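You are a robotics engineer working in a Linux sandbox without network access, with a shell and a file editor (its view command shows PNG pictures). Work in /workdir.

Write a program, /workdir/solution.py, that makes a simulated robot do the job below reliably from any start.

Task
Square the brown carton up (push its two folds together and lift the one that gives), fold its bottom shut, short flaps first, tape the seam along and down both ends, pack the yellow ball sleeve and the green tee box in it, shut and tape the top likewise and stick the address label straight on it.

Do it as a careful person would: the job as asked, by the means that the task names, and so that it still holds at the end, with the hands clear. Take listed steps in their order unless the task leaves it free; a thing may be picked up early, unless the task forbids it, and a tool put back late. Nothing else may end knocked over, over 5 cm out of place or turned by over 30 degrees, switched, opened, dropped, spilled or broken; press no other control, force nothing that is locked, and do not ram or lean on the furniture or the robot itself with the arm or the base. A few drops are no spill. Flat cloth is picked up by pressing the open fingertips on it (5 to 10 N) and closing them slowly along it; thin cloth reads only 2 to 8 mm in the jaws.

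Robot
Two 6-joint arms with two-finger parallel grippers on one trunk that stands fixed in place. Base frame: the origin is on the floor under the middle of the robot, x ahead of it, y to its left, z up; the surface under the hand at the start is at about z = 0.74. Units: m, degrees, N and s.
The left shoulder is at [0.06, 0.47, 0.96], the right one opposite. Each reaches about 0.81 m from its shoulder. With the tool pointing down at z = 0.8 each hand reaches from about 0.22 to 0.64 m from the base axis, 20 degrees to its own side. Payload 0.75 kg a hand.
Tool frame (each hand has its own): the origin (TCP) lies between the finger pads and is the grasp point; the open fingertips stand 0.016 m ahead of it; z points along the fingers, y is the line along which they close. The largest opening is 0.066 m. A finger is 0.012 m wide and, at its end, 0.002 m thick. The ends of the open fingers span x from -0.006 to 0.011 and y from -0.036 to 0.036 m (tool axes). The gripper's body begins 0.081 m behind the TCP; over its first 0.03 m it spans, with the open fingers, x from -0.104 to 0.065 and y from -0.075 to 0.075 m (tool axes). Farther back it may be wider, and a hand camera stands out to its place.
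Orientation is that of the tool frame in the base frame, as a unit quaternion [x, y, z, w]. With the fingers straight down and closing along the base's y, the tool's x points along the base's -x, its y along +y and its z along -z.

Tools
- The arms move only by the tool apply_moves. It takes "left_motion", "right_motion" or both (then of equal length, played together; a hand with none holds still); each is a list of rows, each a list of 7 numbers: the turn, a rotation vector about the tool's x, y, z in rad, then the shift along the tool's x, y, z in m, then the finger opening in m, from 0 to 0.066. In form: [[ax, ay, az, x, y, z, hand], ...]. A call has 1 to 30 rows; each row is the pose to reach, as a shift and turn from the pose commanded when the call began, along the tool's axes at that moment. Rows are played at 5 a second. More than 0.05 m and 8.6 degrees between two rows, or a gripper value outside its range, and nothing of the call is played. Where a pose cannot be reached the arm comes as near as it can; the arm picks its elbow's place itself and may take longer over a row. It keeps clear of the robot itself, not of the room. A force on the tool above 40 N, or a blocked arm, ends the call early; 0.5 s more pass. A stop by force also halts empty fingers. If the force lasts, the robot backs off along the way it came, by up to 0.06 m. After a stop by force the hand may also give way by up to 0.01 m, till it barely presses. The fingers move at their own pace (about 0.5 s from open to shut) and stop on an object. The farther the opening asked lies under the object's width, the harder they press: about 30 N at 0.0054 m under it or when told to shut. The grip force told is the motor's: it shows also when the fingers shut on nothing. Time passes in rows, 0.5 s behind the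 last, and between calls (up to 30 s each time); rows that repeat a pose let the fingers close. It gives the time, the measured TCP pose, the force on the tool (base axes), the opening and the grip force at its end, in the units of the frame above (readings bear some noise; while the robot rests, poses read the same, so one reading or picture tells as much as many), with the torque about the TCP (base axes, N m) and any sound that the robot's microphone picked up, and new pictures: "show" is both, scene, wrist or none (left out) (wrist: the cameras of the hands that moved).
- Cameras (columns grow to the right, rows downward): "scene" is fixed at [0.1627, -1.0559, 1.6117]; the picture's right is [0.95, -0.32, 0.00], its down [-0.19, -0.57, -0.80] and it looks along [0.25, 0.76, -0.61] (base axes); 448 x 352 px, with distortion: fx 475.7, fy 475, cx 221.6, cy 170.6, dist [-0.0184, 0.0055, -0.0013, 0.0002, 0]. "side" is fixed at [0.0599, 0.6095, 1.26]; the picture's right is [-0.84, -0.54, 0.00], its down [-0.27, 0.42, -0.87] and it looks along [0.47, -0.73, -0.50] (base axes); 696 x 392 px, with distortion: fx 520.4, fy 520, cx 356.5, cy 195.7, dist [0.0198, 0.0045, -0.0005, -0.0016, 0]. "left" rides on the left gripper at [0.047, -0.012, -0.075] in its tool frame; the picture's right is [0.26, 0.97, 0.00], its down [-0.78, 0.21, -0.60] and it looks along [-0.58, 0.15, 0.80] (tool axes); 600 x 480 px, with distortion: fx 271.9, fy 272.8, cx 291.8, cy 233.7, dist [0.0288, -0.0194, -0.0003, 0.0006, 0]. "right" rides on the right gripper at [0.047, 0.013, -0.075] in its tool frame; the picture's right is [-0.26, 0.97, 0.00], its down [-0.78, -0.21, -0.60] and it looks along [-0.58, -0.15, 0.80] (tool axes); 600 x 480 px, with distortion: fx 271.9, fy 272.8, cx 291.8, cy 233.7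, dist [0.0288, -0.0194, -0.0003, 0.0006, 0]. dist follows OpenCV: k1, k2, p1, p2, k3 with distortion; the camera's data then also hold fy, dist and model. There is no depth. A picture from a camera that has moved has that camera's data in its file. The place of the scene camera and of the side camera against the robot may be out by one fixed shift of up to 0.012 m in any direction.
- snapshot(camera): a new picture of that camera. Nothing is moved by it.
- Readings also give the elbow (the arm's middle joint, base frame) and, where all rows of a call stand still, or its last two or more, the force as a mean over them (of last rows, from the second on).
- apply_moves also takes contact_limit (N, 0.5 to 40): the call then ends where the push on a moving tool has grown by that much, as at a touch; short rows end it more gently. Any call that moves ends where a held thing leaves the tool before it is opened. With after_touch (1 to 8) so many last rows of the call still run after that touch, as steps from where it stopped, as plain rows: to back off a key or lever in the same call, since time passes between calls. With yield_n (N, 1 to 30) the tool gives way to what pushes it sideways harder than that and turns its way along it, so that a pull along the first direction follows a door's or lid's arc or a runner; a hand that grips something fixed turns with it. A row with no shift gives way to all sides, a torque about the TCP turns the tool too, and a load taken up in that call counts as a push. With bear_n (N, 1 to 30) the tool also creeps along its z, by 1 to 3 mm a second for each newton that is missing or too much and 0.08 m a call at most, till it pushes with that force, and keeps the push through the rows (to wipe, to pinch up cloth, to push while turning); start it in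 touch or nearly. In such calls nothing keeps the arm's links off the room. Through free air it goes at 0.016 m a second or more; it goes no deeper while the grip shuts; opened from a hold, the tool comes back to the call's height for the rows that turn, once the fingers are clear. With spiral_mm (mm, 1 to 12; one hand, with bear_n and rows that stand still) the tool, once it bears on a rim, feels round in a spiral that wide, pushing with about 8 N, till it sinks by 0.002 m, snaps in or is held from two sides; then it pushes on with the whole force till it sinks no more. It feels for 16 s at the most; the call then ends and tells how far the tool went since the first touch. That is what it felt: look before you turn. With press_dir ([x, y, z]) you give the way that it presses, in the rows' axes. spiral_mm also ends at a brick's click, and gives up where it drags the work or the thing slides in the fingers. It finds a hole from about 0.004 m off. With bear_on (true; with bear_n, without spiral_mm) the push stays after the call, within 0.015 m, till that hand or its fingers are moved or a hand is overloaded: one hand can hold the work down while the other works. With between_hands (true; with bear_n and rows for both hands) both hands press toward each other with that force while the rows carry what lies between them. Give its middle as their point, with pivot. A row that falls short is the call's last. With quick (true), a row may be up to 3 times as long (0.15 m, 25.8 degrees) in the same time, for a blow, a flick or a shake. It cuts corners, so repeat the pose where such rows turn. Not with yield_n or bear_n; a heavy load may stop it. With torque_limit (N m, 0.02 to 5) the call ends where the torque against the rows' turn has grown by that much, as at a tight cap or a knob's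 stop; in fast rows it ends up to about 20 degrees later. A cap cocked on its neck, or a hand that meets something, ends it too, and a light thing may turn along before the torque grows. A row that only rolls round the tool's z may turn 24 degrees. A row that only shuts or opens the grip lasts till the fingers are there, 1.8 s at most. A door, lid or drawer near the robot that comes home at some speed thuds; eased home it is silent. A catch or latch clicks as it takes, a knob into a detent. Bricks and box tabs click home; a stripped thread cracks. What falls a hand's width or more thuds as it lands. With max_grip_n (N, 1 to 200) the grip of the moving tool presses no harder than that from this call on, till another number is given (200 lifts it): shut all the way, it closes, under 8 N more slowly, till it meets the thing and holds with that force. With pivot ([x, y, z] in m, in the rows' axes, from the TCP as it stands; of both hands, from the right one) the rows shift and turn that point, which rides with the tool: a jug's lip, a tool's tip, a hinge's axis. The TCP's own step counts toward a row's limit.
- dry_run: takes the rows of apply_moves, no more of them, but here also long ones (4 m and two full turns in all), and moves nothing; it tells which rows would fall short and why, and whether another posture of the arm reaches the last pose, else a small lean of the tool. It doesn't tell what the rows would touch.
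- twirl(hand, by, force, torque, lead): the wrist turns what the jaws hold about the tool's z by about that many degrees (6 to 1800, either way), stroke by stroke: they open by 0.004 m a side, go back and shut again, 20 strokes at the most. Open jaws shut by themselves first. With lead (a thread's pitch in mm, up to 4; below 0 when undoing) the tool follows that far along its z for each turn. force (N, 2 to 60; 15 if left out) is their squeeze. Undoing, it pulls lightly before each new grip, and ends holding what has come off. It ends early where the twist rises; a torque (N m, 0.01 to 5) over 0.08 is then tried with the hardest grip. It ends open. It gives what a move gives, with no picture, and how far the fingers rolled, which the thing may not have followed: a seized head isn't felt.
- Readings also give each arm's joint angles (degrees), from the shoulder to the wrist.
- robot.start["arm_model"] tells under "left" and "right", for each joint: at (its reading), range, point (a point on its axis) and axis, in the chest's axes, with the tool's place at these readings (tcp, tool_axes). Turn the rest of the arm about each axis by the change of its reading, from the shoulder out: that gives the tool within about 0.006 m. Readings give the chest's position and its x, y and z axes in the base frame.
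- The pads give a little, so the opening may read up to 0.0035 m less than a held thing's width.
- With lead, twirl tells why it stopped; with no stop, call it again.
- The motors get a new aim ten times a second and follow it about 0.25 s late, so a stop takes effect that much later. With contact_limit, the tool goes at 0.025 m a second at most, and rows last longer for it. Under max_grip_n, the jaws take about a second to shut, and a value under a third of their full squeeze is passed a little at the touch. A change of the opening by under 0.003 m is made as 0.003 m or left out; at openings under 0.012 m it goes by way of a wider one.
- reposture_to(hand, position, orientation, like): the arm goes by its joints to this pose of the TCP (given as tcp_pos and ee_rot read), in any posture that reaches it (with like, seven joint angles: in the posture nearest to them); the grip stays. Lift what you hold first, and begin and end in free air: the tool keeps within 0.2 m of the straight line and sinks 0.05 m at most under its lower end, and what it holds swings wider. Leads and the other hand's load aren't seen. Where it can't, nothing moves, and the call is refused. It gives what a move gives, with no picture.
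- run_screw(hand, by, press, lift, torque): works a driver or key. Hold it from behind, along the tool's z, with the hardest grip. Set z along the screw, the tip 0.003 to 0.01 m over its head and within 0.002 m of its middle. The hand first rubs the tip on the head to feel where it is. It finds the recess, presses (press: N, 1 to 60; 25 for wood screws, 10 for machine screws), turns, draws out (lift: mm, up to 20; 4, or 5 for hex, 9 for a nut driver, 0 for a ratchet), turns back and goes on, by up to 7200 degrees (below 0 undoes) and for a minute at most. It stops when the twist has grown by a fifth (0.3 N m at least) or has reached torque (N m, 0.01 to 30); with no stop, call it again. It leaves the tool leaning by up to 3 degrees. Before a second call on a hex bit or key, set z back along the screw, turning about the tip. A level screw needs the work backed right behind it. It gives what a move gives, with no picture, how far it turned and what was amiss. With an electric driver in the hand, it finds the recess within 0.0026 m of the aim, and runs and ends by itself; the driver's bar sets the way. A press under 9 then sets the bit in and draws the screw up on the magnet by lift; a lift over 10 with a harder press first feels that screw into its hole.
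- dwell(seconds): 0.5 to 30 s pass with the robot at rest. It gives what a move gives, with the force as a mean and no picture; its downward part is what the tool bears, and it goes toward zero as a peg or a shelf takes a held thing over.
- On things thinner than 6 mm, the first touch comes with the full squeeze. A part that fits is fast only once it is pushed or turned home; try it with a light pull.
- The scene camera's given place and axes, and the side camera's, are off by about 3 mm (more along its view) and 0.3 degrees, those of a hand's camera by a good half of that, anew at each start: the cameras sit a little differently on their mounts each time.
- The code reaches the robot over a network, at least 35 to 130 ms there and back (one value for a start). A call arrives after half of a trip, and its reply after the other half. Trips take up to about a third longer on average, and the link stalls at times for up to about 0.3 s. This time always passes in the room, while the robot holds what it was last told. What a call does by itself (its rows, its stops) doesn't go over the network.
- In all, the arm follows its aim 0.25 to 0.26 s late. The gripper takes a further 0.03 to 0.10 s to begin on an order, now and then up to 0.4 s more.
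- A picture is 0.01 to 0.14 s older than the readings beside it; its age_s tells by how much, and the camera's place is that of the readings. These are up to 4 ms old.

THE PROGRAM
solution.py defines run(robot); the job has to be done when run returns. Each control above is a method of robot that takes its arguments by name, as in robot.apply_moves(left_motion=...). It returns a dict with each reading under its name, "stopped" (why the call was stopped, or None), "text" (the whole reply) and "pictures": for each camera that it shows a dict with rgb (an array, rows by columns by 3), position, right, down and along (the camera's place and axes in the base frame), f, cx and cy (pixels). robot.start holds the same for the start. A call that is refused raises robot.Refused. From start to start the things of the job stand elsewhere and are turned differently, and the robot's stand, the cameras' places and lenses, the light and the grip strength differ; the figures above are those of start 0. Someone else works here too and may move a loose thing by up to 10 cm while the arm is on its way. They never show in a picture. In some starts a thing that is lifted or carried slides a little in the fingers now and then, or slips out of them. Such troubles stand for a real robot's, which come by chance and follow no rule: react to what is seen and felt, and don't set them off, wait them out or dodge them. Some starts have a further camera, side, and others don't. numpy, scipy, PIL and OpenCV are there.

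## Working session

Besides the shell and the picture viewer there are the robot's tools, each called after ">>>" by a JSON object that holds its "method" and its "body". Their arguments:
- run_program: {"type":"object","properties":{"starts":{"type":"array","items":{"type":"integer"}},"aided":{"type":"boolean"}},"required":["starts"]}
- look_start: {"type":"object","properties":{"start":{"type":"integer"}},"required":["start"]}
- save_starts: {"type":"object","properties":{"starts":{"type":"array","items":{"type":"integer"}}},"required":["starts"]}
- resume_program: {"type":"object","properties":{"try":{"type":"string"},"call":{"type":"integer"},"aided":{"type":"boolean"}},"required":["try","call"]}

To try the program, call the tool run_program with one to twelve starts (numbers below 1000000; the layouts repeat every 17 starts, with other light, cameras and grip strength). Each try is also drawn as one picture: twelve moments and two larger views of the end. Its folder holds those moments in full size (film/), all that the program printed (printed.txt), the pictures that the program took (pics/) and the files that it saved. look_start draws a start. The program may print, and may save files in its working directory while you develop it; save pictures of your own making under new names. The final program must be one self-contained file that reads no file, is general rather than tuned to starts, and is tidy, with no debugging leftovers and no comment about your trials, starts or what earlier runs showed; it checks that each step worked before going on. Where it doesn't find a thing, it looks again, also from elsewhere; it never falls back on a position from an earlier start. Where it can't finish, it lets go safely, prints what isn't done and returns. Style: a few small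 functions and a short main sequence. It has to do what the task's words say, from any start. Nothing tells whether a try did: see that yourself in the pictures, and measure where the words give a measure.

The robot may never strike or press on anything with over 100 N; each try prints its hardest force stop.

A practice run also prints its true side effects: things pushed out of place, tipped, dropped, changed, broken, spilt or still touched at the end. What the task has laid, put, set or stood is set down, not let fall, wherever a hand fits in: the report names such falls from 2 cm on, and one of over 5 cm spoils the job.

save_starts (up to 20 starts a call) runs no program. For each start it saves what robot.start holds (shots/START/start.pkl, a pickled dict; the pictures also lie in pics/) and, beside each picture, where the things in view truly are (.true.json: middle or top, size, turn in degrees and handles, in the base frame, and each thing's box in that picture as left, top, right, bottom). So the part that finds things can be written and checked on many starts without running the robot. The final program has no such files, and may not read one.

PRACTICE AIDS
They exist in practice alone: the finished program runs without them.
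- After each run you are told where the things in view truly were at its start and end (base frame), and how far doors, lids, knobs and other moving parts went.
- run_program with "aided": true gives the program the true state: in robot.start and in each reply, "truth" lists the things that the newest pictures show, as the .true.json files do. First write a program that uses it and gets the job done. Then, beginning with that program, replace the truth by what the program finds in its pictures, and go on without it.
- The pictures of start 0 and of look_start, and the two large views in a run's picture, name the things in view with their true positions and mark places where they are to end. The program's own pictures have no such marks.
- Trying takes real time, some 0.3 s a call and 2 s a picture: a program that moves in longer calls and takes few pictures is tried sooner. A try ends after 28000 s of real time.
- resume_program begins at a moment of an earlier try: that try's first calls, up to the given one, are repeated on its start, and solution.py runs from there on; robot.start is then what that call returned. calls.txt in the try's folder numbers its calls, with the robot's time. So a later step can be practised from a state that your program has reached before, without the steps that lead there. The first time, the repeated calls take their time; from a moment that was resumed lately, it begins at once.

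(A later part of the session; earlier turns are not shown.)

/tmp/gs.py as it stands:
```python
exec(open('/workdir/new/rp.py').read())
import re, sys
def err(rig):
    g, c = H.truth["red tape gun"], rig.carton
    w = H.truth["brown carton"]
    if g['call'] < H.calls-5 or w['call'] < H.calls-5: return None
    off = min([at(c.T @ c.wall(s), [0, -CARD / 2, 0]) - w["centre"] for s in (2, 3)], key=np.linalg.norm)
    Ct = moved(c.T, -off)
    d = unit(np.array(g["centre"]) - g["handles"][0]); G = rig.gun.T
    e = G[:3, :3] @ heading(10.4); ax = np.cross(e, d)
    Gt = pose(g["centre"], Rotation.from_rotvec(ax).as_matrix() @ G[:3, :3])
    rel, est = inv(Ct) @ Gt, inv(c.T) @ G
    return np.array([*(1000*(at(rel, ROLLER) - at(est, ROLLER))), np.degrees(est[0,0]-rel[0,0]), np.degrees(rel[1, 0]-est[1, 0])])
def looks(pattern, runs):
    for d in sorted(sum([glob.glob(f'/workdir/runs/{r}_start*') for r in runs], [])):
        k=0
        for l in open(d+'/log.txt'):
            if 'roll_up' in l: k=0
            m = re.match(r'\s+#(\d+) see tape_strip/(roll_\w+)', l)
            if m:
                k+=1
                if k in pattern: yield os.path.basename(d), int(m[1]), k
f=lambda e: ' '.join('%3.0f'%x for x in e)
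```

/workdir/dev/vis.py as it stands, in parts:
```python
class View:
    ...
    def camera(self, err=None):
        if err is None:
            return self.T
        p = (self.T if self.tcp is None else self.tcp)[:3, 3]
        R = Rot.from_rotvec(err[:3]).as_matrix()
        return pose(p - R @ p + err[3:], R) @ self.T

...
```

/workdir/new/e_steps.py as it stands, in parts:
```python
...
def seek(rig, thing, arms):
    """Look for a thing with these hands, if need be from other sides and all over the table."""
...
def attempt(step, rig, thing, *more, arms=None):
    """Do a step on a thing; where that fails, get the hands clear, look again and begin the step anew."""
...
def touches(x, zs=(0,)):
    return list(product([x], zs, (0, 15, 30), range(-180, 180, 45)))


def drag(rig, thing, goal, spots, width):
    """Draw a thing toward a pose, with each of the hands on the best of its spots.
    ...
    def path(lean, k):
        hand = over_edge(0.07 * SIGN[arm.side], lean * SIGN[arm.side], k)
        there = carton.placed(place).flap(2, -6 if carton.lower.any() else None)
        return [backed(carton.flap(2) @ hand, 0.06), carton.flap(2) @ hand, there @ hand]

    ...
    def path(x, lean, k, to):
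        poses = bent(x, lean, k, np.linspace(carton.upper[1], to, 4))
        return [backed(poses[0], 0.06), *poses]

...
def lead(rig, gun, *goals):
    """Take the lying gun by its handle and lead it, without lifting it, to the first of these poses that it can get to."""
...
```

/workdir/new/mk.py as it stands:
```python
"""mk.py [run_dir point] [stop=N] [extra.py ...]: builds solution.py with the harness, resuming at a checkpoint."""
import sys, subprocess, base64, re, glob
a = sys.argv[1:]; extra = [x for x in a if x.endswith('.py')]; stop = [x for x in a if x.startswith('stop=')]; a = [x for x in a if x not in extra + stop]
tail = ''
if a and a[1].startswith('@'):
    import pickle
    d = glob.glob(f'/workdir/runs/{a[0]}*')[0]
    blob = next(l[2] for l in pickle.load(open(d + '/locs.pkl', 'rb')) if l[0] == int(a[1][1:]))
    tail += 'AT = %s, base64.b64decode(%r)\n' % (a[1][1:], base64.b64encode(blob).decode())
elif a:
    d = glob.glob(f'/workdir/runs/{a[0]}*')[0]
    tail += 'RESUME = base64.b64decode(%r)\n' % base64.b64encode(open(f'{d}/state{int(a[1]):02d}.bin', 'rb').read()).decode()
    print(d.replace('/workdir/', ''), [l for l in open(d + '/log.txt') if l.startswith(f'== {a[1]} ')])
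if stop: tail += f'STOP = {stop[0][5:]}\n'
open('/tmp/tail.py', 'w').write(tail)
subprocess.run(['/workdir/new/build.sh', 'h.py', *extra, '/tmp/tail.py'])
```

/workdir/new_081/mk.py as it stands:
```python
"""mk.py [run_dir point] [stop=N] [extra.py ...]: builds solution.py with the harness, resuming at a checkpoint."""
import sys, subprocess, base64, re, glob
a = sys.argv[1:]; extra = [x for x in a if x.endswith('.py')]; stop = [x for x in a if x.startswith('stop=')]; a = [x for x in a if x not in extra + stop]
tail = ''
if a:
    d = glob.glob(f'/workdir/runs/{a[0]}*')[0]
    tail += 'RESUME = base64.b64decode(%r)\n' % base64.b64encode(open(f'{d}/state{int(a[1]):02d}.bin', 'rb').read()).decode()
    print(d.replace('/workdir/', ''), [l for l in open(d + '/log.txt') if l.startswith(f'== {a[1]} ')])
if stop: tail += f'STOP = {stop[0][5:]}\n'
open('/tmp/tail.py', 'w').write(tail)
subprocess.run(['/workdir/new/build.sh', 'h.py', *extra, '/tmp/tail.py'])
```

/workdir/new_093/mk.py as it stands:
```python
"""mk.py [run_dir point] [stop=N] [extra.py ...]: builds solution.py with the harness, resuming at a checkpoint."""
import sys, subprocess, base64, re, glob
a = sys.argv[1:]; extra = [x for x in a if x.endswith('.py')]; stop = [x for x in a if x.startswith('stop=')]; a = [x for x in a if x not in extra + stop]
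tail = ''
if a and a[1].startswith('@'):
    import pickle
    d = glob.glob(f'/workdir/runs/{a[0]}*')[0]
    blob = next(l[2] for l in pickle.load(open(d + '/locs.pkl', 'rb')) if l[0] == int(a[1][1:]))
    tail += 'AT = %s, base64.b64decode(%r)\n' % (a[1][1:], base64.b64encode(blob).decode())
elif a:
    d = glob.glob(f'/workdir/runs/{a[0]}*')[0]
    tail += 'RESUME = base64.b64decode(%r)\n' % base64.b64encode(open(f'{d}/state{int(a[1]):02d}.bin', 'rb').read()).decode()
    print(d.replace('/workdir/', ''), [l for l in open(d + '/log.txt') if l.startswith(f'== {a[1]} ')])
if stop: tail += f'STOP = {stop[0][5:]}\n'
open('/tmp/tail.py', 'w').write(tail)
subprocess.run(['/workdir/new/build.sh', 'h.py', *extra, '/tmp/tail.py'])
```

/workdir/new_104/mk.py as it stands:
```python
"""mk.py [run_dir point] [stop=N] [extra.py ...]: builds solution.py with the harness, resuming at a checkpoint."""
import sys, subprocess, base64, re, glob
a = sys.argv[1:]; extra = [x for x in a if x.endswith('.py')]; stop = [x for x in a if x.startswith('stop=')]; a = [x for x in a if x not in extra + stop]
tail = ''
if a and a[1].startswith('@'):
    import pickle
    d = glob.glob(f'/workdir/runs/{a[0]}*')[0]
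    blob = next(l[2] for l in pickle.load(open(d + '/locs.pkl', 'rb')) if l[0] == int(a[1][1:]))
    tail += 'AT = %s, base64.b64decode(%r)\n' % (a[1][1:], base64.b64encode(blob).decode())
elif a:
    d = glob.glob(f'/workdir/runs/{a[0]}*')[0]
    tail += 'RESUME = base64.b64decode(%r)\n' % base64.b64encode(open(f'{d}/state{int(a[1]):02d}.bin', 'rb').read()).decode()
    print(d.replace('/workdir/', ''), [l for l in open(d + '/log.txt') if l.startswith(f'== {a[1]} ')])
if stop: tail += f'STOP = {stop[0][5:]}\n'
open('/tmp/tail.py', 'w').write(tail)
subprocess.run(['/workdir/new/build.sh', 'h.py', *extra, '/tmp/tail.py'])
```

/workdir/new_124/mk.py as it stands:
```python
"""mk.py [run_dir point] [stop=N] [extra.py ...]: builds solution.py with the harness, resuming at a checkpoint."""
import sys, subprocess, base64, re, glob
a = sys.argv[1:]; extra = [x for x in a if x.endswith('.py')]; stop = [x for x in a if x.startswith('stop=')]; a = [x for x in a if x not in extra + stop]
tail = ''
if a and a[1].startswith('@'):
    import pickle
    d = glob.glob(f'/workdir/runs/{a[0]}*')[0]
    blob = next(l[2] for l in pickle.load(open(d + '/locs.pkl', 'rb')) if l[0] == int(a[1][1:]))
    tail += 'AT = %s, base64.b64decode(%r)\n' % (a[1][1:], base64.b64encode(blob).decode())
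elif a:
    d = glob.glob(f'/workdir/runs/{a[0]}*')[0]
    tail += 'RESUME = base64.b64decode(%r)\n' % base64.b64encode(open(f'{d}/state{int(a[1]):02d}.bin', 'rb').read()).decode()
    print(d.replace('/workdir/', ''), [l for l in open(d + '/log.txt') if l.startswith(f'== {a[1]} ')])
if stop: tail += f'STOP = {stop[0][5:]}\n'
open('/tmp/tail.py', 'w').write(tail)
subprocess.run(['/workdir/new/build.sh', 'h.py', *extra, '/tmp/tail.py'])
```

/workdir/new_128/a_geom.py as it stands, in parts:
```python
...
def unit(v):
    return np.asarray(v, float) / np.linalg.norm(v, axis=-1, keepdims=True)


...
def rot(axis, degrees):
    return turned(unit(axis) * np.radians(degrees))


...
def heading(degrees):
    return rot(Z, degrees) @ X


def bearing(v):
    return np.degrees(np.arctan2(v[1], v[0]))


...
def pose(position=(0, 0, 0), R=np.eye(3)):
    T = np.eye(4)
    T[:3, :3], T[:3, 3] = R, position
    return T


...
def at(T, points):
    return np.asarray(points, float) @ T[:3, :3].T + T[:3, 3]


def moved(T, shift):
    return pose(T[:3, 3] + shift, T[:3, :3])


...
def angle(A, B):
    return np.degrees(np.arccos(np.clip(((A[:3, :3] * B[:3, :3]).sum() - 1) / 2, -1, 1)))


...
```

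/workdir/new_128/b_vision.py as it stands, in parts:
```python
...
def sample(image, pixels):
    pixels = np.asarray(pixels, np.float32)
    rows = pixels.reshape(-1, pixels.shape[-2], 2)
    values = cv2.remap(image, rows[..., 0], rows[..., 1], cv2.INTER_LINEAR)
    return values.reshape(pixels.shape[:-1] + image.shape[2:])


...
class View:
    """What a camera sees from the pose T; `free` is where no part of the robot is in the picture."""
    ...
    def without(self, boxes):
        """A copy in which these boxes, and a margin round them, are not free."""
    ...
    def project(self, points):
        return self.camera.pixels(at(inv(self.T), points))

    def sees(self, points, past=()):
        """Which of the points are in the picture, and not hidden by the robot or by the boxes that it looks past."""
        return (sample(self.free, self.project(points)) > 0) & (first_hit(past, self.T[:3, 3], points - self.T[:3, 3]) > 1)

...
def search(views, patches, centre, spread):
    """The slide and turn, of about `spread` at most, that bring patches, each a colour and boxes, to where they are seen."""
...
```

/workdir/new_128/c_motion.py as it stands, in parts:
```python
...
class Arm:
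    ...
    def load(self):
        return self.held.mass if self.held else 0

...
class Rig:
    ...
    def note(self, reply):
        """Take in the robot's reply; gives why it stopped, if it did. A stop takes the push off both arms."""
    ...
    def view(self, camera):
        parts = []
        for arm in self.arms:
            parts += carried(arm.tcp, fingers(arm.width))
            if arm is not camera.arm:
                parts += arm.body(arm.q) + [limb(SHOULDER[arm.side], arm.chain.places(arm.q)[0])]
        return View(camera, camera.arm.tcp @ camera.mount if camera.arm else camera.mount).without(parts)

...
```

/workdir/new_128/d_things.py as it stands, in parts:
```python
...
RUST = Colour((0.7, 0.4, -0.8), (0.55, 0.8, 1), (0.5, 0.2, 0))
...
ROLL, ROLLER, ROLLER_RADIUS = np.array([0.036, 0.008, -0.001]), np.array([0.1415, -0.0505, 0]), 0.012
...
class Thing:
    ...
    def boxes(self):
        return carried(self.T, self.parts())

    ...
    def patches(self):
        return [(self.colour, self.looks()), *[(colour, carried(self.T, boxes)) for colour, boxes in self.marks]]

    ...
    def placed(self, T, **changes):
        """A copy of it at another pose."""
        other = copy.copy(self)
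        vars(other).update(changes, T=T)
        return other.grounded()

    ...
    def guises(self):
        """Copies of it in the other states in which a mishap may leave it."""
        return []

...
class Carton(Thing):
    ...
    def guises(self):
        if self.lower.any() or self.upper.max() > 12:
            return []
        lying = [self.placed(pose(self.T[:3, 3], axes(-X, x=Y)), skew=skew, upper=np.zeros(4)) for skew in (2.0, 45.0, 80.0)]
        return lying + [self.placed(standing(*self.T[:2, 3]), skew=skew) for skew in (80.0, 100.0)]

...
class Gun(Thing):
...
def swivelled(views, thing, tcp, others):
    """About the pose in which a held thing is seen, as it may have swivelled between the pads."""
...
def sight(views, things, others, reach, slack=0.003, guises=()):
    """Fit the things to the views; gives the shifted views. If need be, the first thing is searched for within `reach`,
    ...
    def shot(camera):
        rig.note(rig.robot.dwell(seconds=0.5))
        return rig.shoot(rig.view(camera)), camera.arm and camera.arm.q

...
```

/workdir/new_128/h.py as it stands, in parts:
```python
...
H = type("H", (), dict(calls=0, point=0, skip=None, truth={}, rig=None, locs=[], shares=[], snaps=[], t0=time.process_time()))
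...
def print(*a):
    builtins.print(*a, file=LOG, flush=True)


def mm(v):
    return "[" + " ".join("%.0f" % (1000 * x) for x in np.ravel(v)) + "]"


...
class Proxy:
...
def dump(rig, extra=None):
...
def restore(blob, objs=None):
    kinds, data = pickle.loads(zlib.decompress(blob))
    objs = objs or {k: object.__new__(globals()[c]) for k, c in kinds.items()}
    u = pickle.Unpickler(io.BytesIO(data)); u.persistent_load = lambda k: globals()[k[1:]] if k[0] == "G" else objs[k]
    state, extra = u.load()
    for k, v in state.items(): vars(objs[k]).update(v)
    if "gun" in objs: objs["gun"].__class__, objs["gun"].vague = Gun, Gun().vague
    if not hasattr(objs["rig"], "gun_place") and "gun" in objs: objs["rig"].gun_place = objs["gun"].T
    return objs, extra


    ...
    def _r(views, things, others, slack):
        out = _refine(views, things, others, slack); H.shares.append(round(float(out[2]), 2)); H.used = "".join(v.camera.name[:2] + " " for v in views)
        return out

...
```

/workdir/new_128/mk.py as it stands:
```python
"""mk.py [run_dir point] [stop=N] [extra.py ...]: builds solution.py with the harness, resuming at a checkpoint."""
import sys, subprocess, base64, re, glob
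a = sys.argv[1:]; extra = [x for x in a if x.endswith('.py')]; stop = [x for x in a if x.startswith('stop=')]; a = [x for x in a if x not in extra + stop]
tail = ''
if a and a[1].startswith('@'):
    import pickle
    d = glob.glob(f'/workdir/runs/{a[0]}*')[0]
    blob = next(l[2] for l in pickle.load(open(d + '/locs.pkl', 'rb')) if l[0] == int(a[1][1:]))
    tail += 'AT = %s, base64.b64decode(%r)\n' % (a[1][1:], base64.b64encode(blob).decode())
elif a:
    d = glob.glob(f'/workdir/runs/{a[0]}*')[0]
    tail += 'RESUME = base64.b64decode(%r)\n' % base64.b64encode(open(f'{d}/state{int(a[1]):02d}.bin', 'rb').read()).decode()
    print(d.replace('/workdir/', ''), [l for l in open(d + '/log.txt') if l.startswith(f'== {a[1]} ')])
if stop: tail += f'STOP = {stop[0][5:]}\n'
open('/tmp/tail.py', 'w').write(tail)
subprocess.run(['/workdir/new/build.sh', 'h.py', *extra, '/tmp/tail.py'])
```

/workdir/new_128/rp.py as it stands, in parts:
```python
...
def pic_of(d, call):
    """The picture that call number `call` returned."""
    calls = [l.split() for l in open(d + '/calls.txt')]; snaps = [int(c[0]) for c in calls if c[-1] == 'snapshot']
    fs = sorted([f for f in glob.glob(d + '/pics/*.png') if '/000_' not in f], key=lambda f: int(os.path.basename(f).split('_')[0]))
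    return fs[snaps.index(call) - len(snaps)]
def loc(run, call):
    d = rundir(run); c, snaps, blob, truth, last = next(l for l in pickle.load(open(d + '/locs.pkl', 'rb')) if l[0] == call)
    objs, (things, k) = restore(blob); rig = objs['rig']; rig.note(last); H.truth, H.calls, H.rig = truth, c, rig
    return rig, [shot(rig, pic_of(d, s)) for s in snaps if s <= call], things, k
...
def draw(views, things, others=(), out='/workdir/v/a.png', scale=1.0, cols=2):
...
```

>>> {"method": "resume_program", "body": {"try": "runs/128_start104", "call": 1060, "aided": true}}

```text
start 104: the program ran to its end; ended at 1454 s after 5 calls; force stops 2, the hardest at 44 N; side effects: mail carton back top is still touched; mail carton front top is still touched; picture: runs/130_start104/film.png
truly, at the start (base frame, m): brown carton middle [0.462, -0.1, 0.742], turned -105.0 degrees; yellow ball sleeve middle [0.345, 0.113, 0.763], turned 105.0 degrees; brown carton inside top [0.419, -0.088, 0.818], turned -105.0 degrees; green tee box middle [0.463, 0.095, 0.755], turned 88.0 degrees; address label middle [0.522, 0.264, 0.815], turned -89.0 degrees; brown carton back bottom flap middle [0.337, -0.221, 0.751], turned to 0.0 degrees (shut 90.0, open 0.0); brown carton back wall middle [0.423, -0.245, 0.751], turned to 178.0 degrees (shut 90.0, open 0.0); brown carton front bottom flap middle [0.376, -0.077, 0.742], turned to 0.0 degrees (shut 90.0, open 0.0); brown carton left bottom flap middle [0.388, -0.049, 0.748], turned to 0.0 degrees (shut 90.0, open 0.0); brown carton right bottom flap middle [0.333, -0.251, 0.744], turned to -0.0 degrees (shut 90.0, open 0.0); brown carton left wall middle [0.47, -0.071, 0.748], turned to 2.0 degrees (shut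 90.0, open 0.0); brown carton back top flap middle [0.508, -0.268, 0.751], turned to 0.0 degrees (shut 90.0, open 0.0); label feeder middle [0.558, 0.264, 0.777], turned -89.0 degrees; brown carton front top flap middle [0.548, -0.124, 0.742], turned to 0.0 degrees (shut 90.0, open 0.0); brown carton left top flap middle [0.552, -0.093, 0.748], turned to 0.0 degrees (shut 90.0, open 0.0); red tape gun middle [0.492, -0.525, 0.769], turned 5.0 degrees
truly, at the end (base frame, m): brown carton middle [0.343, -0.06, 0.792], turned 90.0 degrees; yellow ball sleeve middle [0.423, -0.015, 0.77], turned 179.0 degrees; brown carton inside top [0.419, -0.06, 0.748], turned 90.0 degrees; green tee box middle [0.443, -0.081, 0.761], turned 0.0 degrees; address label middle [0.522, 0.264, 0.815], turned -89.0 degrees; brown carton right top flap middle [0.42, 0.008, 0.839], turned to 90.0 degrees (shut 90.0, open 0.0); brown carton right wall middle [0.42, 0.046, 0.792], turned to 89.9 degrees (shut 90.0, open 0.0); brown carton back top flap middle [0.458, -0.061, 0.843], turned to 90.3 degrees (shut 90.0, open 0.0); brown carton front top flap middle [0.381, -0.06, 0.843], turned to 90.3 degrees (shut 90.0, open 0.0); brown carton back wall middle [0.496, -0.061, 0.792], turned to 90.1 degrees (shut 90.0, open 0.0); brown carton left top flap middle [0.419, -0.129, 0.836], turned to 94.8 degrees (shut 90.0, open 0.0); brown carton front bottom flap middle [0.381, -0.06, 0.742], turned to 90.0 degrees (shut 90.0, open 0.0); brown carton left bottom flap middle [0.419, -0.129, 0.745], turned to 89.7 degrees (shut 90.0, open 0.0); brown carton left wall middle [0.419, -0.167, 0.792], turned to 89.9 degrees (shut 90.0, open 0.0); label feeder middle [0.558, 0.264, 0.777], turned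 -89.0 degrees; red tape gun middle [0.511, -0.576, 0.767], turned 45.0 degrees
truly, parts that move: brown carton back bottom flap turns from 90 (shut) to 0 (open) degrees: 0 at the start, -2.2 to 90.3 on the way, 90 at the end; brown carton back wall turns from 90 (shut) to 0 (open) degrees: 178 at the start, 46.1 to 178 on the way, 90.1 at the end; brown carton front bottom flap turns from 90 (shut) to 0 (open) degrees: 0 at the start, -0.4 to 90.3 on the way, 90 at the end; brown carton left bottom flap turns from 90 (shut) to 0 (open) degrees: 0 at the start, -5.2 to 100.6 on the way, 89.7 at the end; brown carton right bottom flap turns from 90 (shut) to 0 (open) degrees: -0 at the start, -0 to 172 on the way, 89.7 at the end; brown carton left wall turns from 90 (shut) to 0 (open) degrees: 2 at the start, 2 to 133.9 on the way, 89.9 at the end; brown carton back top flap turns from 90 (shut) to 0 (open) degrees: 0 at the start, -1.8 to 90.3 on the way, 90.3 at the end; brown carton front top flap turns from 90 (shut) to 0 (open) degrees: 0 at the start, -5.5 to 90.3 on the way, 90.3 at the end
```

```bash
cd /workdir/new; cat > x1.py <<'EOF'


def job(rig):
    gun = rig.gun
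    def pull(v):
        before = gun.T
        drag(rig, gun, moved(gun.T, 0.06 * unit(v * [1, 1, 0])), {rig.right: touches(ROLL[0])}, 0.02); seek(rig, gun, [rig.right])
        print("PULLED", mm(0.06 * unit(v * [1, 1, 0])), mm((gun.T - before)[:3, 3]), "%.0f" % angle(gun.T, before))
    seek(rig, gun, [rig.right])
    pull(Y); pull(-X)
    lead(rig, gun, *[gun.T @ pose(R=rot(X, -a)) for a in (70, 62, 55)]); seek(rig, gun, [rig.right])
    pull(gun.T[:3, 0]); pull(-gun.T[:3, 0]); pull(-gun.T[:3, 2] + gun.T[:3, 0]); pull(gun.T[:3, 2] - gun.T[:3, 0])
    attempt(put_back, rig, rig.gun, arms=[rig.right])
    print("OK")
EOF
python3 mk.py 128_start104 @1060 x1.py
```

```text
(no output)
```

>>> {"method": "resume_program", "body": {"try": "runs/128_start104", "call": 1060, "aided": true}}

```text
start 104: the program ran to its end; ended at 1502 s after 45 calls; force stops 0; side effects: mail carton back top is still touched; mail carton front top is still touched; picture: runs/131_start104/film.png
truly, at the start (base frame, m): brown carton middle [0.462, -0.1, 0.742], turned -105.0 degrees; yellow ball sleeve middle [0.345, 0.113, 0.763], turned 105.0 degrees; brown carton inside top [0.419, -0.088, 0.818], turned -105.0 degrees; green tee box middle [0.463, 0.095, 0.755], turned 88.0 degrees; address label middle [0.522, 0.264, 0.815], turned -89.0 degrees; brown carton back bottom flap middle [0.337, -0.221, 0.751], turned to 0.0 degrees (shut 90.0, open 0.0); brown carton back wall middle [0.423, -0.245, 0.751], turned to 178.0 degrees (shut 90.0, open 0.0); brown carton front bottom flap middle [0.376, -0.077, 0.742], turned to 0.0 degrees (shut 90.0, open 0.0); brown carton left bottom flap middle [0.388, -0.049, 0.748], turned to 0.0 degrees (shut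 90.0, open 0.0); brown carton right bottom flap middle [0.333, -0.251, 0.744], turned to -0.0 degrees (shut 90.0, open 0.0); brown carton left wall middle [0.47, -0.071, 0.748], turned to 2.0 degrees (shut 90.0, open 0.0); brown carton back top flap middle [0.508, -0.268, 0.751], turned to 0.0 degrees (shut 90.0, open 0.0); label feeder middle [0.558, 0.264, 0.777], turned -89.0 degrees; brown carton front top flap middle [0.548, -0.124, 0.742], turned to 0.0 degrees (shut 90.0, open 0.0); brown carton left top flap middle [0.552, -0.093, 0.748], turned to 0.0 degrees (shut 90.0, open 0.0); red tape gun middle [0.492, -0.525, 0.769], turned 5.0 degrees
truly, at the end (base frame, m): brown carton middle [0.343, -0.06, 0.792], turned 90.0 degrees; address label middle [0.522, 0.264, 0.815], turned -89.0 degrees; brown carton right top flap middle [0.42, 0.008, 0.839], turned to 90.0 degrees (shut 90.0, open 0.0); brown carton right wall middle [0.42, 0.046, 0.792], turned to 89.9 degrees (shut 90.0, open 0.0); brown carton back top flap middle [0.458, -0.061, 0.843], turned to 90.3 degrees (shut 90.0, open 0.0); brown carton front top flap middle [0.381, -0.06, 0.843], turned to 90.3 degrees (shut 90.0, open 0.0); red tape gun middle [0.511, -0.576, 0.767], turned 45.0 degrees; brown carton back wall middle [0.496, -0.061, 0.792], turned to 90.1 degrees (shut 90.0, open 0.0); brown carton left top flap middle [0.419, -0.129, 0.836], turned to 94.8 degrees (shut 90.0, open 0.0); brown carton left wall middle [0.419, -0.167, 0.792], turned to 89.9 degrees (shut 90.0, open 0.0); label feeder middle [0.558, 0.264, 0.777], turned -89.0 degrees; leaflet middle [0.811, -0.085, 0.873], turned -110.0 degrees
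truly, parts that move: brown carton back bottom flap turns from 90 (shut) to 0 (open) degrees: 0 at the start, 0 to 0 on the way, 0 at the end; brown carton back wall turns from 90 (shut) to 0 (open) degrees: 178 at the start, 90.1 to 178 on the way, 90.1 at the end; brown carton front bottom flap turns from 90 (shut) to 0 (open) degrees: 0 at the start, 0 to 0 on the way, 0 at the end; brown carton left bottom flap turns from 90 (shut) to 0 (open) degrees: 0 at the start, 0 to 89.7 on the way, 89.7 at the end; brown carton right bottom flap turns from 90 (shut) to 0 (open) degrees: -0 at the start, -0 to -0 on the way, -0 at the end; brown carton left wall turns from 90 (shut) to 0 (open) degrees: 2 at the start, 2 to 89.9 on the way, 89.9 at the end; brown carton back top flap turns from 90 (shut) to 0 (open) degrees: 0 at the start, 0 to 90.3 on the way, 90.3 at the end; brown carton front top flap turns from 90 (shut) to 0 (open) degrees: 0 at the start, 0 to 90.3 on the way, 90.3 at the end
```

```bash
cd /workdir; grep -v "see" runs/131_start104/log.txt | cut -c1-170; grep "see" runs/131_start104/log.txt | grep -o "tilt.*" | tr '\n' ' '
```

```text
  #1070 LOST job/look tape gun [0.37, 0.11, 0.07, 0.38, 0.0, 0.0, 0.0, 0.43, 0.05] ri le  err [12 -14 -3] 31 tilt 176
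  #1075 LOST job/look tape gun [0.0, 0.57, 0.0, 0.47, 0.2, 0.0, 0.0, 0.07, 0.0] sc ri si  err [142 205 20] -81 tilt 176
  #1080 LOST job/look tape gun [0.0, 0.33, 0.13, 0.43, 0.0, 0.27, 0.0, 0.07, 0.0] sc ri si  err [142 205 20] -81 tilt 176
  #1086 LOST job/look tape gun [0.07, 0.16, 0.3, 0.4, 0.29, 0.13, 0.0, 0.33, 0.23] sc ri le si  err [39 176 20] -81 tilt 176
  #1092 LOST job/look tape gun [0.03, 0.63, 0.43, 0.37, 0.6, 0.47, 0.49, 0.33, 0.63] sc ri le si  
  #1105 LOST pull/drag tape gun [0.48, 0.0, 0.0, 0.0] ri le  err [-13 -9 -3] -1 tilt 176
  r pull/drag cost 0.21 (0.036 0 0 90) [ -11   29   85    0   64 -101]

tilt 176 tilt 176 tilt 176 
```

```bash
cd /workdir; grep "see" runs/131_start104/log.txt | cut -c1-200; cat > /tmp/t.py <<'EOF'
exec(open('/workdir/new/rp.py').read())
rig0, views0, things0, k = loc('131_start104', 1105)
vs=[]
for c in (1070,1075,1092):
    rig, views, things, k = loc('131_start104', c); vs+=[v for v in views if v.camera.name=='right' or c==1092 and v.camera.name!='left']
draw(vs+views0[:1], things0, scale=0.9, cols=3)
EOF
python3 /tmp/t.py
```

```text
  #1066 see job/look tape gun 0.0 0.13 0.05 0.73 0.0 0.13 0.0 0.13 0.0 sc ri si d=431 [0 0 0] [0 -0 -0] [523 -590] 76  err [12 -14 -3] 31 tilt 176
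  #1097 see job/look tape gun 0.01 0.33 0.38 0.8 0.16 0.47 0.0 0.17 0.22 ri le d=338 [0 0 0] [-0 -0 0] [356 -678] -134  err [-155 -102 -3] 1 tilt 176
  #1100 see job/look tape gun 0.51 0.8 0.0 0.78 0.17 0.41 0.13 0.67 0.54 ri d=486 [0 0 0] [-0 -0 -0] [498 -585] 44  err [-13 -9 -3] -1 tilt 176
FAILED #1105 <run_path>.Failed: the tape gun is not to be seen
```

View /workdir/v/a.png

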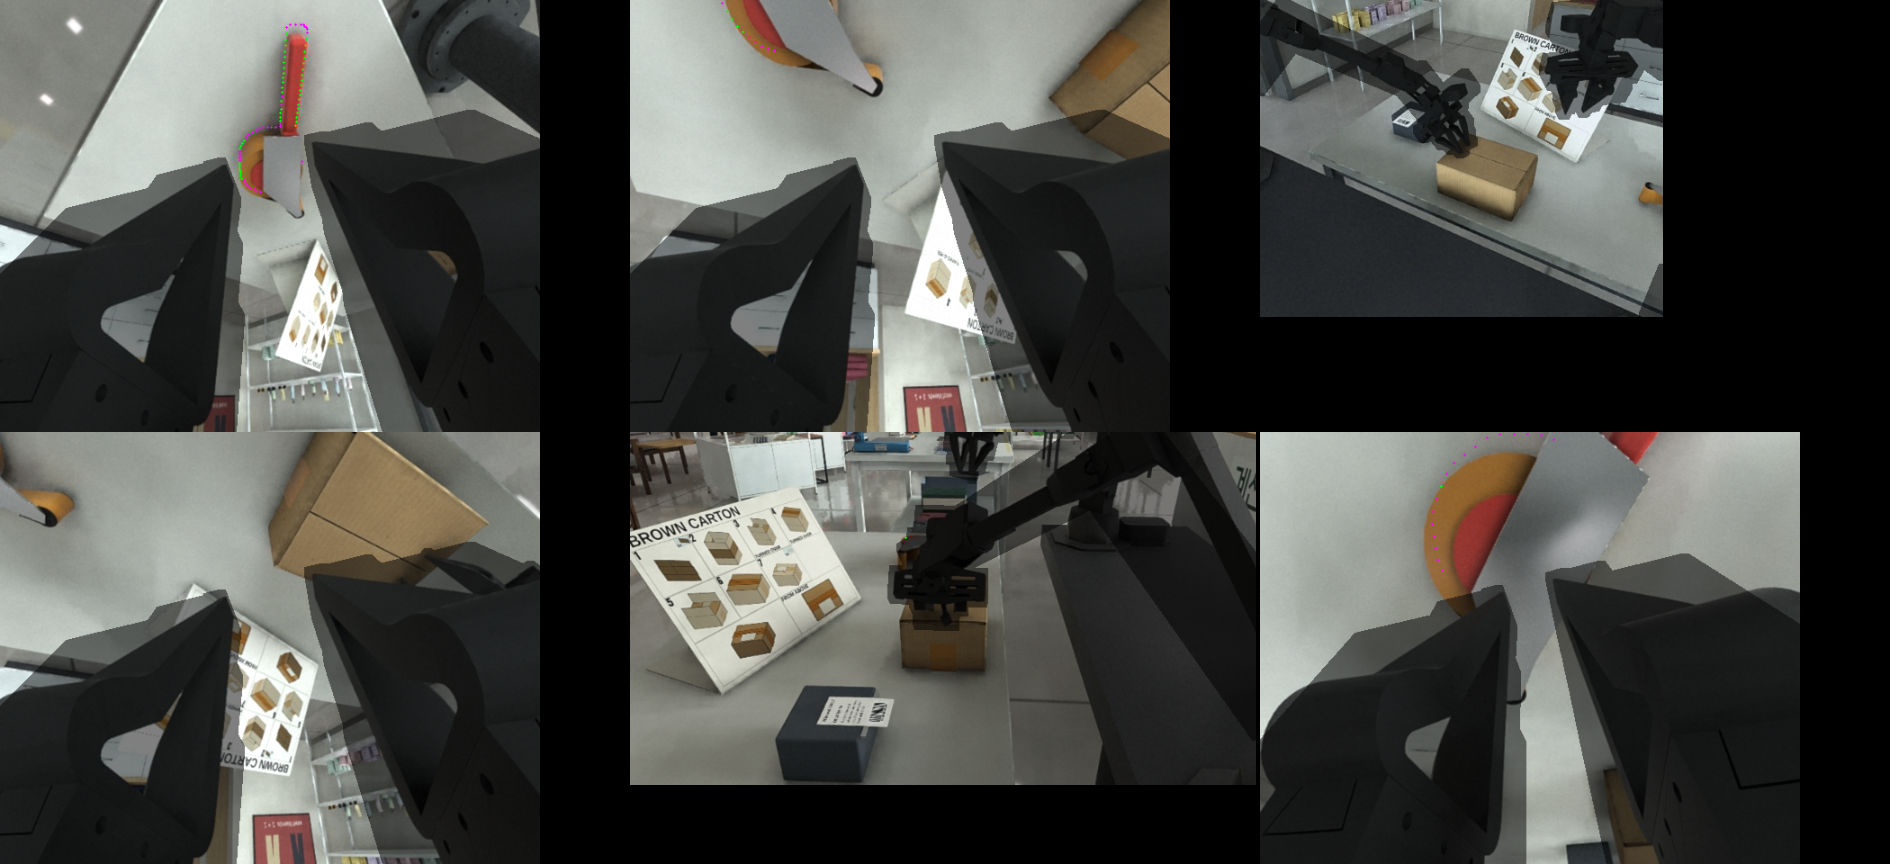

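```bash
cd /workdir; sed -n '/def develop/,/def project/p' new/b_vision.py; sed -n '/^def search/,/^def edge_points/p' new/b_vision.py; sed -n '/^class Thing/,/^class Carton/p' new/d_things.py; cat > /tmp/t.py <<'EOF'
exec(open('/workdir/new/rp.py').read())
import re
for d in sorted(glob.glob('/workdir/runs/12[48]_start*')):
    c=[int(m) for m in re.findall(r'#(\d+) see tape_strip/take_gun', open(d+'/log.txt').read())][0]
    rig, views, things, k = loc(os.path.basename(d), c)
    sh=sight(views, things, rig.boxes(*things), (0.12,0.12,0.5))
    v=next(v for v in sh if v.camera.name=='right'); g=things[0]
    out=[]
    for r in (0.044,0.025):
        P=at(g.T, np.array([ROLL+r*heading(a)+0.0235*Z for a in range(0,360,15)])); P=P[v.sees(P)]
        out.append(np.median(sample(v.tint, v.project(P)),0).round(2))
    print(os.path.basename(d), *out, [round(float(o@RUST.contrast),2) for o in out])
EOF
python3 /tmp/t.py
```

```text
    def develop(self, picture):
        """Take in the picture. A tint is the logarithm of red over green, green over blue and brightness."""
        self.rgb = np.asarray(picture["rgb"])
        logs = np.log(cv2.GaussianBlur(self.rgb.astype(np.float32), (0, 0), 0.9) + 6)
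        self.tint = (logs @ [[1, 0, 1 / 3], [-1, 1, 1 / 3], [0, -1, 1 / 3]] - self.camera.white).astype(np.float32)
        return self

    def posed(self, T):
        other = copy.copy(self)
        other.T = T
        return other

    def project(self, points):
def search(views, patches, centre, spread):
    """The slide and turn, of about `spread` at most, that bring patches, each a colour and boxes, to where they are seen."""
    clues = [(scatter(boxes, 80 // len(patches)) - centre, [cv2.GaussianBlur(view.likeness(colour), (0, 0), 2) for view in views])
             for colour, boxes in patches]
    tries = RANDOM.uniform(-1, 1, (int(400 + 3e4 * spread[0] * spread[1]), 3)) * spread
    tries[0] = 0
    for blur in 0.8 ** np.arange(12):
        score = 0
        for points, images in clues:
            flat = (points @ [1, 1j, 0]) * np.exp(1j * tries[:, 2:]) + tries[:, :2] @ [[1], [1j]]
            placed = centre + np.stack(np.broadcast_arrays(flat.real, flat.imag, points[:, 2]), -1)
            score += sum(sample(image, view.project(placed)).mean(1) for view, image in zip(views, images))
        best = tries[np.argsort(-score)[:20]]
        tries = np.vstack([best, np.repeat(best, 20, 0) + RANDOM.normal(size=(400, 3)) * blur * [0.02, 0.02, spread[2] / 3]])
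    return pose(centre + np.r_[best[0, :2], 0], turned(best[0, 2] * Z)) @ pose(-centre)


def edge_points(boxes, spacing=0.006):
class Thing:
    """Something made of boxes, told by the colour of all but the `dull` ones and by `marks`, each a colour and boxes.

    No outline shows against its `vague` boxes. Unless it is held, it rests at the height `floor`."""

    tumble = np.pi  # how far a mishap may turn it

    def __init__(self, name, colour, boxes, dull=(), marks=(), vague=(), mass=0.0):
        self.name, self.colour, self.bright, self.dull, self.marks = name, colour, list(boxes), list(dull), marks
        self.T, self.floor, self.spread, self.vague, self.mass = np.eye(4), TABLE, SLIDING, vague, mass

    def parts(self):
        return self.bright + self.dull

    def boxes(self):
        return carried(self.T, self.parts())

    def looks(self):
        return carried(self.T, self.bright)

    def patches(self):
        return [(self.colour, self.looks()), *[(colour, carried(self.T, boxes)) for colour, boxes in self.marks]]

    def grounded(self):
        if self.floor:
            self.T = moved(self.T, (self.floor - corners(self.boxes())[:, 2].min()) * Z)
        return self

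    def placed(self, T, **changes):
        """A copy of it at another pose."""
        other = copy.copy(self)
        vars(other).update(changes, T=T)
        return other.grounded()

    def become(self, other):
        vars(self).update(vars(other))

    def guises(self):
        """Copies of it in the other states in which a mishap may leave it."""
        return []

    def varied(self, x, **changes):
        return self.placed(swung(moved(self.T, x[:3]), turned(x[3:6])), **changes)


def standing(x, y):
    return pose([x, y, TABLE], axes(Z, x=Y))


class Carton(Thing):
124_start102 [ 0.4   0.68 -0.53] [ 0.99  0.05 -0.68] [0.34, 0.5]
124_start103 [ 0.4   0.73 -0.59] [ 1.05  0.08 -0.78] [0.35, 0.54]
124_start104 [ 0.4   0.69 -0.63] [ 1.    0.07 -0.81] [0.34, 0.51]
124_start106 [ 0.41  0.72 -0.61] [ 1.04  0.07 -0.78] [0.35, 0.53]
124_start107 [ 0.41  0.73 -0.71] [ 1.07  0.07 -0.9 ] [0.35, 0.55]
124_start108 [ 0.39  0.68 -0.62] [ 1.    0.06 -0.82] [0.33, 0.51]
124_start117 [ 0.41  0.77 -0.75] [ 1.09  0.09 -0.95] [0.36, 0.56]
124_start118 [ 0.4   0.68 -0.64] [ 1.01  0.07 -0.83] [0.34, 0.52]
128_start104 [ 0.4   0.67 -0.58] [ 1.01  0.06 -0.75] [0.33, 0.52]
128_start107 [ 0.41  0.73 -0.74] [ 1.08  0.07 -0.92] [0.35, 0.55]
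128_start108 [ 0.39  0.69 -0.58] [ 1.    0.06 -0.78] [0.33, 0.51]
128_start109 [ 0.43  0.82 -0.73] [ 1.11  0.09 -0.93] [0.38, 0.57]
128_start110 [ 0.4   0.69 -0.65] [ 1.01  0.08 -0.83] [0.34, 0.52]
128_start111 [ 0.4   0.67 -0.49] [ 1.    0.05 -0.68] [0.33, 0.51]
128_start112 [ 0.4   0.69 -0.52] [ 1.01  0.07 -0.69] [0.34, 0.52]
128_start113 [ 0.41  0.72 -0.58] [ 1.03  0.08 -0.76] [0.35, 0.53]
```

```bash
cd /workdir; cat > /tmp/ge.py <<'EOF'
exec(open('/tmp/gs.py').read())
exec(sys.argv[2])
res={}
for d in sorted(sum([glob.glob(f'/workdir/runs/{r}_start*') for r in (124,125,128,131)],[])):
    if not os.path.exists(d+'/locs.pkl'): continue
    L=pickle.load(open(d + '/locs.pkl', 'rb')); log=open(d+'/log.txt').read()
    cs=[int(m) for m in re.findall(r'#(\d+) (?:see|LOST) (?:\S+ tape gun|tape_strip/roll_up)', log)]
    if '128_start104' in d: cs=[c for c in cs if c<1130 or c>1400]
    for c, snaps, blob, truth, last in L:
        if c not in cs: continue
        objs, (things, k) = restore(blob); rig = objs['rig']; rig.note(last); H.truth, H.calls, H.rig = truth, c, rig
        views=[shot(rig, pic_of(d, s)) for s in snaps if s <= c]
        shares=[]; _r=refine
        def refine(*a):
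            o=_r(*a); shares.append(o[2]); return o
        g=rig.gun; t=truth.get('red tape gun'); e=None
        try:
            if rig.right.held: g.T = swivelled(views, g, rig.right.tcp, rig.boxes(g))
            sight(views, things, rig.boxes(*things), k.get('reach',(0.12,0.12,0.5)), guises=g.guises() if k.get('guises') else ())
            if rig.right.held: e=err(rig)
            elif t and t['call']>c-5: e=np.r_[1000*(g.T[:3,3]-t['centre']), (bearing(g.T[:3, 0]) - t["yaw"] + 180) % 360 - 180, np.degrees(np.arccos(np.clip(g.T[2,2],-1,1)))-t['tilt']]
            ok=True
        except Failed: ok=False
        refine=_r
        res[os.path.basename(d),c]=(ok,max(shares),e,bool(rig.right.held),t and t['tilt'],len(shares))
pickle.dump(res,open(f'/tmp/ge_{sys.argv[1]}.pkl','wb'))
EOF
cat > /tmp/gc.py <<'EOF'
import pickle,sys,numpy as np
A,B=[pickle.load(open(f'/tmp/ge_{n}.pkl','rb')) for n in sys.argv[1:3]]
f=lambda r: '%s %.2f %s'%('ok  ' if r[0] else 'LOST', r[1], ' '.join('%3.0f'%x for x in r[2]) if r[2] is not None else ' '*19)
bad=lambda r: not r[0] or r[2] is not None and (np.abs(r[2][:3]).max()>12 or np.abs(r[2][3:]).max()>4)
for k in A:
    if bad(A[k]) or bad(B[k]): print(*k, A[k][3]*'held', A[k][4], '|', f(A[k]), '|', f(B[k]))
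for R in A,B:
    for held in (False,True):
        E=np.array([r[2] for r in R.values() if r[2] is not None and r[3]==held and np.abs(r[2]).max()<30])
        print(held, len(E), E.mean(0).round(1), E.std(0).round(1), np.mean([r[1] for r in R.values() if r[3]==held]).round(3))
EOF
time (python3 /tmp/ge.py a "pass" & python3 /tmp/ge.py b "RUST.contrast[:]=0.4,0.4,0"; wait); python3 /tmp/gc.py a b
```

```text
124_start104 734  85 | LOST 0.26                     | LOST 0.44                    
124_start104 741  85 | LOST 0.47                     | LOST 0.50                    
124_start104 748  85 | LOST 0.56                     | LOST 0.56                    
124_start104 753  176 | LOST 0.00                     | LOST 0.00                    
124_start104 760  176 | LOST 0.33                     | LOST 0.33                    
124_start104 764  176 | LOST 0.57                     | LOST 0.53                    
124_start104 773  176 | LOST 0.00                     | LOST 0.00                    
124_start104 785  176 | LOST 0.00                     | LOST 0.00                    
124_start104 797  176 | LOST 0.00                     | LOST 0.00                    
124_start104 809  176 | LOST 0.00                     | LOST 0.00                    
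124_start104 821  176 | LOST 0.00                     | LOST 0.00                    
124_start106 758  80 | LOST 0.58                     | LOST 0.53                    
124_start106 766  90 | LOST 0.56                     | LOST 0.49                    
124_start107 710  88 | LOST 0.22                     | LOST 0.19                    
124_start107 716  88 | LOST 0.63                     | LOST 0.63                    
124_start107 721  88 | LOST 0.58                     | LOST 0.49                    
124_start107 727  88 | LOST 0.62                     | LOST 0.60                    
124_start107 733  88 | LOST 0.55                     | LOST 0.53                    
124_start107 744  90 | LOST 0.23                     | LOST 0.32                    
124_start107 754  90 | LOST 0.61                     | LOST 0.57                    
124_start107 760  90 | LOST 0.60                     | LOST 0.61                    
124_start107 765  90 | LOST 0.52                     | LOST 0.56                    
124_start107 770  90 | LOST 0.50                     | LOST 0.56                    
124_start107 776  90 | LOST 0.62                     | LOST 0.61                    
124_start107 782  90 | LOST 0.27                     | LOST 0.21                    
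124_start107 788  90 | LOST 0.20                     | LOST 0.47                    
124_start107 794  90 | LOST 0.56                     | LOST 0.50                    
124_start107 799  90 | LOST 0.61                     | LOST 0.62                    
124_start107 806  90 | LOST 0.38                     | LOST 0.30                    
124_start107 812  90 | LOST 0.45                     | LOST 0.10                    
124_start107 817  90 | LOST 0.56                     | LOST 0.15                    
124_start107 822  90 | LOST 0.59                     | LOST 0.42                    
124_start108 611 held 95 | ok   0.94   5 -13   3  -1  -3 | ok   0.95  -3  -6   1   1  -0
128_start104 1103  90 | ok   0.73  -7  -2  -2   0   0 | ok   0.90 -146 -269  -2 -154   0
128_start104 1465  0 | ok   0.98  -8   0   0   1   0 | LOST 0.59                    
128_start108 626  90 | LOST 0.35                     | LOST 0.41                    
128_start108 632  90 | ok   0.80                     | LOST 0.40                    
128_start109 1144  176 | LOST 0.00                     | LOST 0.00                    
131_start104 1066  176 | LOST 0.40                     | LOST 0.40                    
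131_start104 1070  176 | LOST 0.37                     | LOST 0.52                    
131_start104 1075  176 | LOST 0.50                     | LOST 0.60                    
131_start104 1080  176 | LOST 0.40                     | LOST 0.43                    
131_start104 1086  176 | LOST 0.50                     | LOST 0.47                    
131_start104 1092  176 | LOST 0.70                     | LOST 0.91                    
131_start104 1097  176 | ok   0.78 -35  24   2   2 -176 | ok   0.79 -34  24   2   1 -176
131_start104 1100  176 | LOST 0.56                     | ok   0.80 -10  -7  -3  -1  -0
131_start104 1105  176 | LOST 0.48                     | ok   0.67  -5  -2  -3  -2  -0
False 112 [-2.6 -0.5 -0.5  0.3 -0. ] [5.1 1.9 0.8 0.5 0.1] 0.793
True 64 [ 4.6 -4.2  2.1 -0.7 -1.3] [2.7 3.3 1.8 0.7 1.1] 0.932
False 112 [-2.5 -0.7 -0.5  0.3 -0. ] [4.9 2.  0.9 0.6 0.1] 0.803
True 64 [ 4.3 -3.7  2.1 -0.7 -1.1] [2.8 2.8 1.8 0.7 1. ] 0.95
real	4m33.343s
user	8m43.129s
sys	0m4.482s
```

```bash
cd /workdir; sed -i 's/objs\["gun"\].__class__, objs\["gun"\].vague = Gun, Gun().vague/objs["gun"].__class__, objs["gun"].vague, objs["gun"].dull = Gun, Gun().vague, Gun().dull/' new/h.py
sed -i "s/        views=\[shot(rig/        if len(sys.argv)>3 and not k.get('guises'): continue\n        views=[shot(rig/" /tmp/ge.py
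cat > /tmp/v1.py <<'EOF'
RUST.contrast[:]=0.4,0.4,0
def likeness(self, colour):
    off = self.tint - colour.tint
    unlike = ((off / colour.spread) ** 2).sum(-1)
    if colour is RUST: unlike = ((off / [0.7,0.8,1.2]) ** 2).sum(-1) + (off @ colour.contrast / 0.16) ** 2
    return ((1.3 / (1 + unlike ** 2) - 0.3) * self.free).astype(np.float32)
View.likeness=likeness
EOF
time (python3 /tmp/ge.py a "RUST.contrast[:]=0.4,0.4,0" g & python3 /tmp/ge.py b "exec(open('/tmp/v1.py').read())" g; wait); python3 /tmp/gc.py a b 2>/dev/null
```

```text
124_start104 734  85 | LOST 0.44                     | LOST 0.48                    
124_start104 741  85 | LOST 0.50                     | LOST 0.59                    
124_start104 748  85 | LOST 0.56                     | LOST 0.54                    
124_start104 760  176 | LOST 0.24                     | ok   0.95  -7  -1  -3  -0  -0
124_start104 764  176 | LOST 0.57                     | ok   0.88                    
124_start106 758  80 | LOST 0.50                     | ok   0.96                    
124_start107 710  88 | LOST 0.19                     | ok   0.94                    
124_start107 782  90 | LOST 0.13                     | ok   0.97                    
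124_start107 788  90 | LOST 0.23                     | LOST 0.25                    
124_start107 806  90 | LOST 0.53                     | LOST 0.43                    
124_start107 812  90 | LOST 0.27                     | LOST 0.16                    
124_start107 817  90 | LOST 0.23                     | LOST 0.25                    
124_start107 822  90 | LOST 0.39                     | LOST 0.32                    
128_start108 626  90 | LOST 0.54                     | LOST 0.49                    
131_start104 1066  176 | LOST 0.30                     | LOST 0.60                    
131_start104 1070  176 | LOST 0.52                     | ok   0.74 -39  25   2   4 -176
131_start104 1075  176 | LOST 0.51                     | LOST 0.53                    
131_start104 1080  176 | ok   0.80   9 -10  -3  26  -0 | LOST 0.30                    
131_start104 1086  176 | LOST 0.53                     | LOST 0.64                    
131_start104 1092  176 | LOST 0.83                     | LOST 0.84                    
131_start104 1097  176 | ok   0.82 -30  27   2   1 -176 | ok   0.79 -34  24   2   1 -176
131_start104 1100  176 | ok   0.73   1 -64  -3 146  -0 | LOST 0.53                    
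False 24 [-5.2 -1.3 -1.1  1.8 -0.1] [4.3 2.5 1.  5.  0.1] 0.818
True 0 nan nan nan
False 24 [-5.8 -1.  -1.1  0.7 -0.1] [3.  1.7 1.  0.5 0.1] 0.853
True 0 nan nan nan
real	2m28.167s
user	4m41.760s
sys	0m2.081s
```

```bash
cd /workdir; cat > /tmp/t.py <<'EOF'
exec(open('/workdir/new/rp.py').read())
exec(open('/tmp/v1.py').read())
ims=[]
for run,c in (('131_start104',1070),('131_start104',1097),('131_start104',1100),('131_start104',1066),('128_start108',626),('124_start104',741)):
    rig, views, things, k = loc(run, c); g=things[0]; t=H.truth['red tape gun']
    others=rig.boxes(g)
    out=[]
    for guess in g.guises():
        change = search([view.without(others if k['reach'][0] > 0.2 else []) for view in views], guess.patches(), guess.T[:3, 3], k['reach'])
        T=change@guess.T; r=refine(views,[guess.placed(T)],others,0.003); out.append('%s %.0f %.2f'%(mm(T[:2,3]),bearing(T[:,0]),r[2]))
    g.T=pose(t['centre'],rot(Z,t['yaw']))
    rs=[refine(views,[q],others,0.003) for q in g.guises()]; r=rs[1] if t['tilt']>170 else max(rs,key=lambda r:r[2])
    print(run,c,k['reach'],t['centre'],t['yaw'],t['tilt'],t['call'],[round(x[2],2) for x in rs], out)
    draw([v for v in r[0] if v.camera.name=='right'], r[1], others, cols=1); ims.append(cv2.imread('/workdir/v/a.png')[:,:600])
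cv2.imwrite('/workdir/v/a.png',np.vstack([np.hstack(ims[:3]),np.hstack(ims[3:])]))
EOF
python3 /tmp/t.py
```

```text
131_start104 1070 (0.1, 0.1, 3.141592653589793) [0.511, -0.576, 0.767] 45.0 176 1070 [np.float64(0.36), np.float64(0.63), np.float64(0.14), np.float64(0.11), np.float64(0.18)] ['[626 -565] 160 0.22', '[516 -594] 32 0.62', '[500 -605] 17 0.20', '[587 -591] 180 0.02', '[517 -617] 50 0.23']
131_start104 1097 (0.21, 0.21, 3.141592653589793) [0.511, -0.576, 0.767] 45.0 176 1097 [np.float64(0.53), np.float64(0.8), np.float64(0.15), np.float64(0.15), np.float64(0.13)] ['[479 -556] 43 0.79', '[539 -576] 31 0.77', '[513 -593] 26 0.26', '[362 -686] -137 0.39', '[518 -614] 37 0.33']
131_start104 1100 (0.1, 0.1, 3.141592653589793) [0.511, -0.576, 0.767] 45.0 176 1097 [np.float64(0.04), np.float64(0.87), np.float64(0.34), np.float64(0.36), np.float64(0.12)] ['[382 -694] -139 0.55', '[364 -663] -137 0.47', '[406 -667] -128 0.40', '[384 -673] -135 0.52', '[395 -685] 33 0.60']
131_start104 1066 (0.15, 0.15, 3.141592653589793) [0.511, -0.576, 0.767] 45.0 176 1066 [np.float64(0.2), np.float64(0.77), np.float64(0.07), np.float64(0.0), np.float64(0.0)] ['[530 -539] -22 0.24', '[571 -575] 97 0.41', '[538 -584] 30 0.00', '[533 -611] 44 0.00', '[390 -542] 5 0.00']
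128_start108 626 (0.15, 0.15, 3.141592653589793) [0.497, -0.431, 0.989] 71.0 90 618 [np.float64(0.0), np.float64(0.0), np.float64(0.0), np.float64(0.0), np.float64(0.01)] ['[389 -554] -82 0.33', '[368 -568] -77 0.47', '[322 -386] 110 0.49', '[376 -385] 85 0.51', '[352 -492] 12 0.22']
124_start104 741 (0.3, 0.3, 3.141592653589793) [0.418, -0.254, 0.895] 109.0 85 725 [np.float64(0.0), np.float64(0.0), np.float64(0.0), np.float64(0.0), np.float64(0.03)] ['[321 -516] 166 0.17', '[409 -532] 104 0.04', '[342 -496] 161 0.15', '[377 -497] 152 0.20', '[365 -488] -46 0.22']
```

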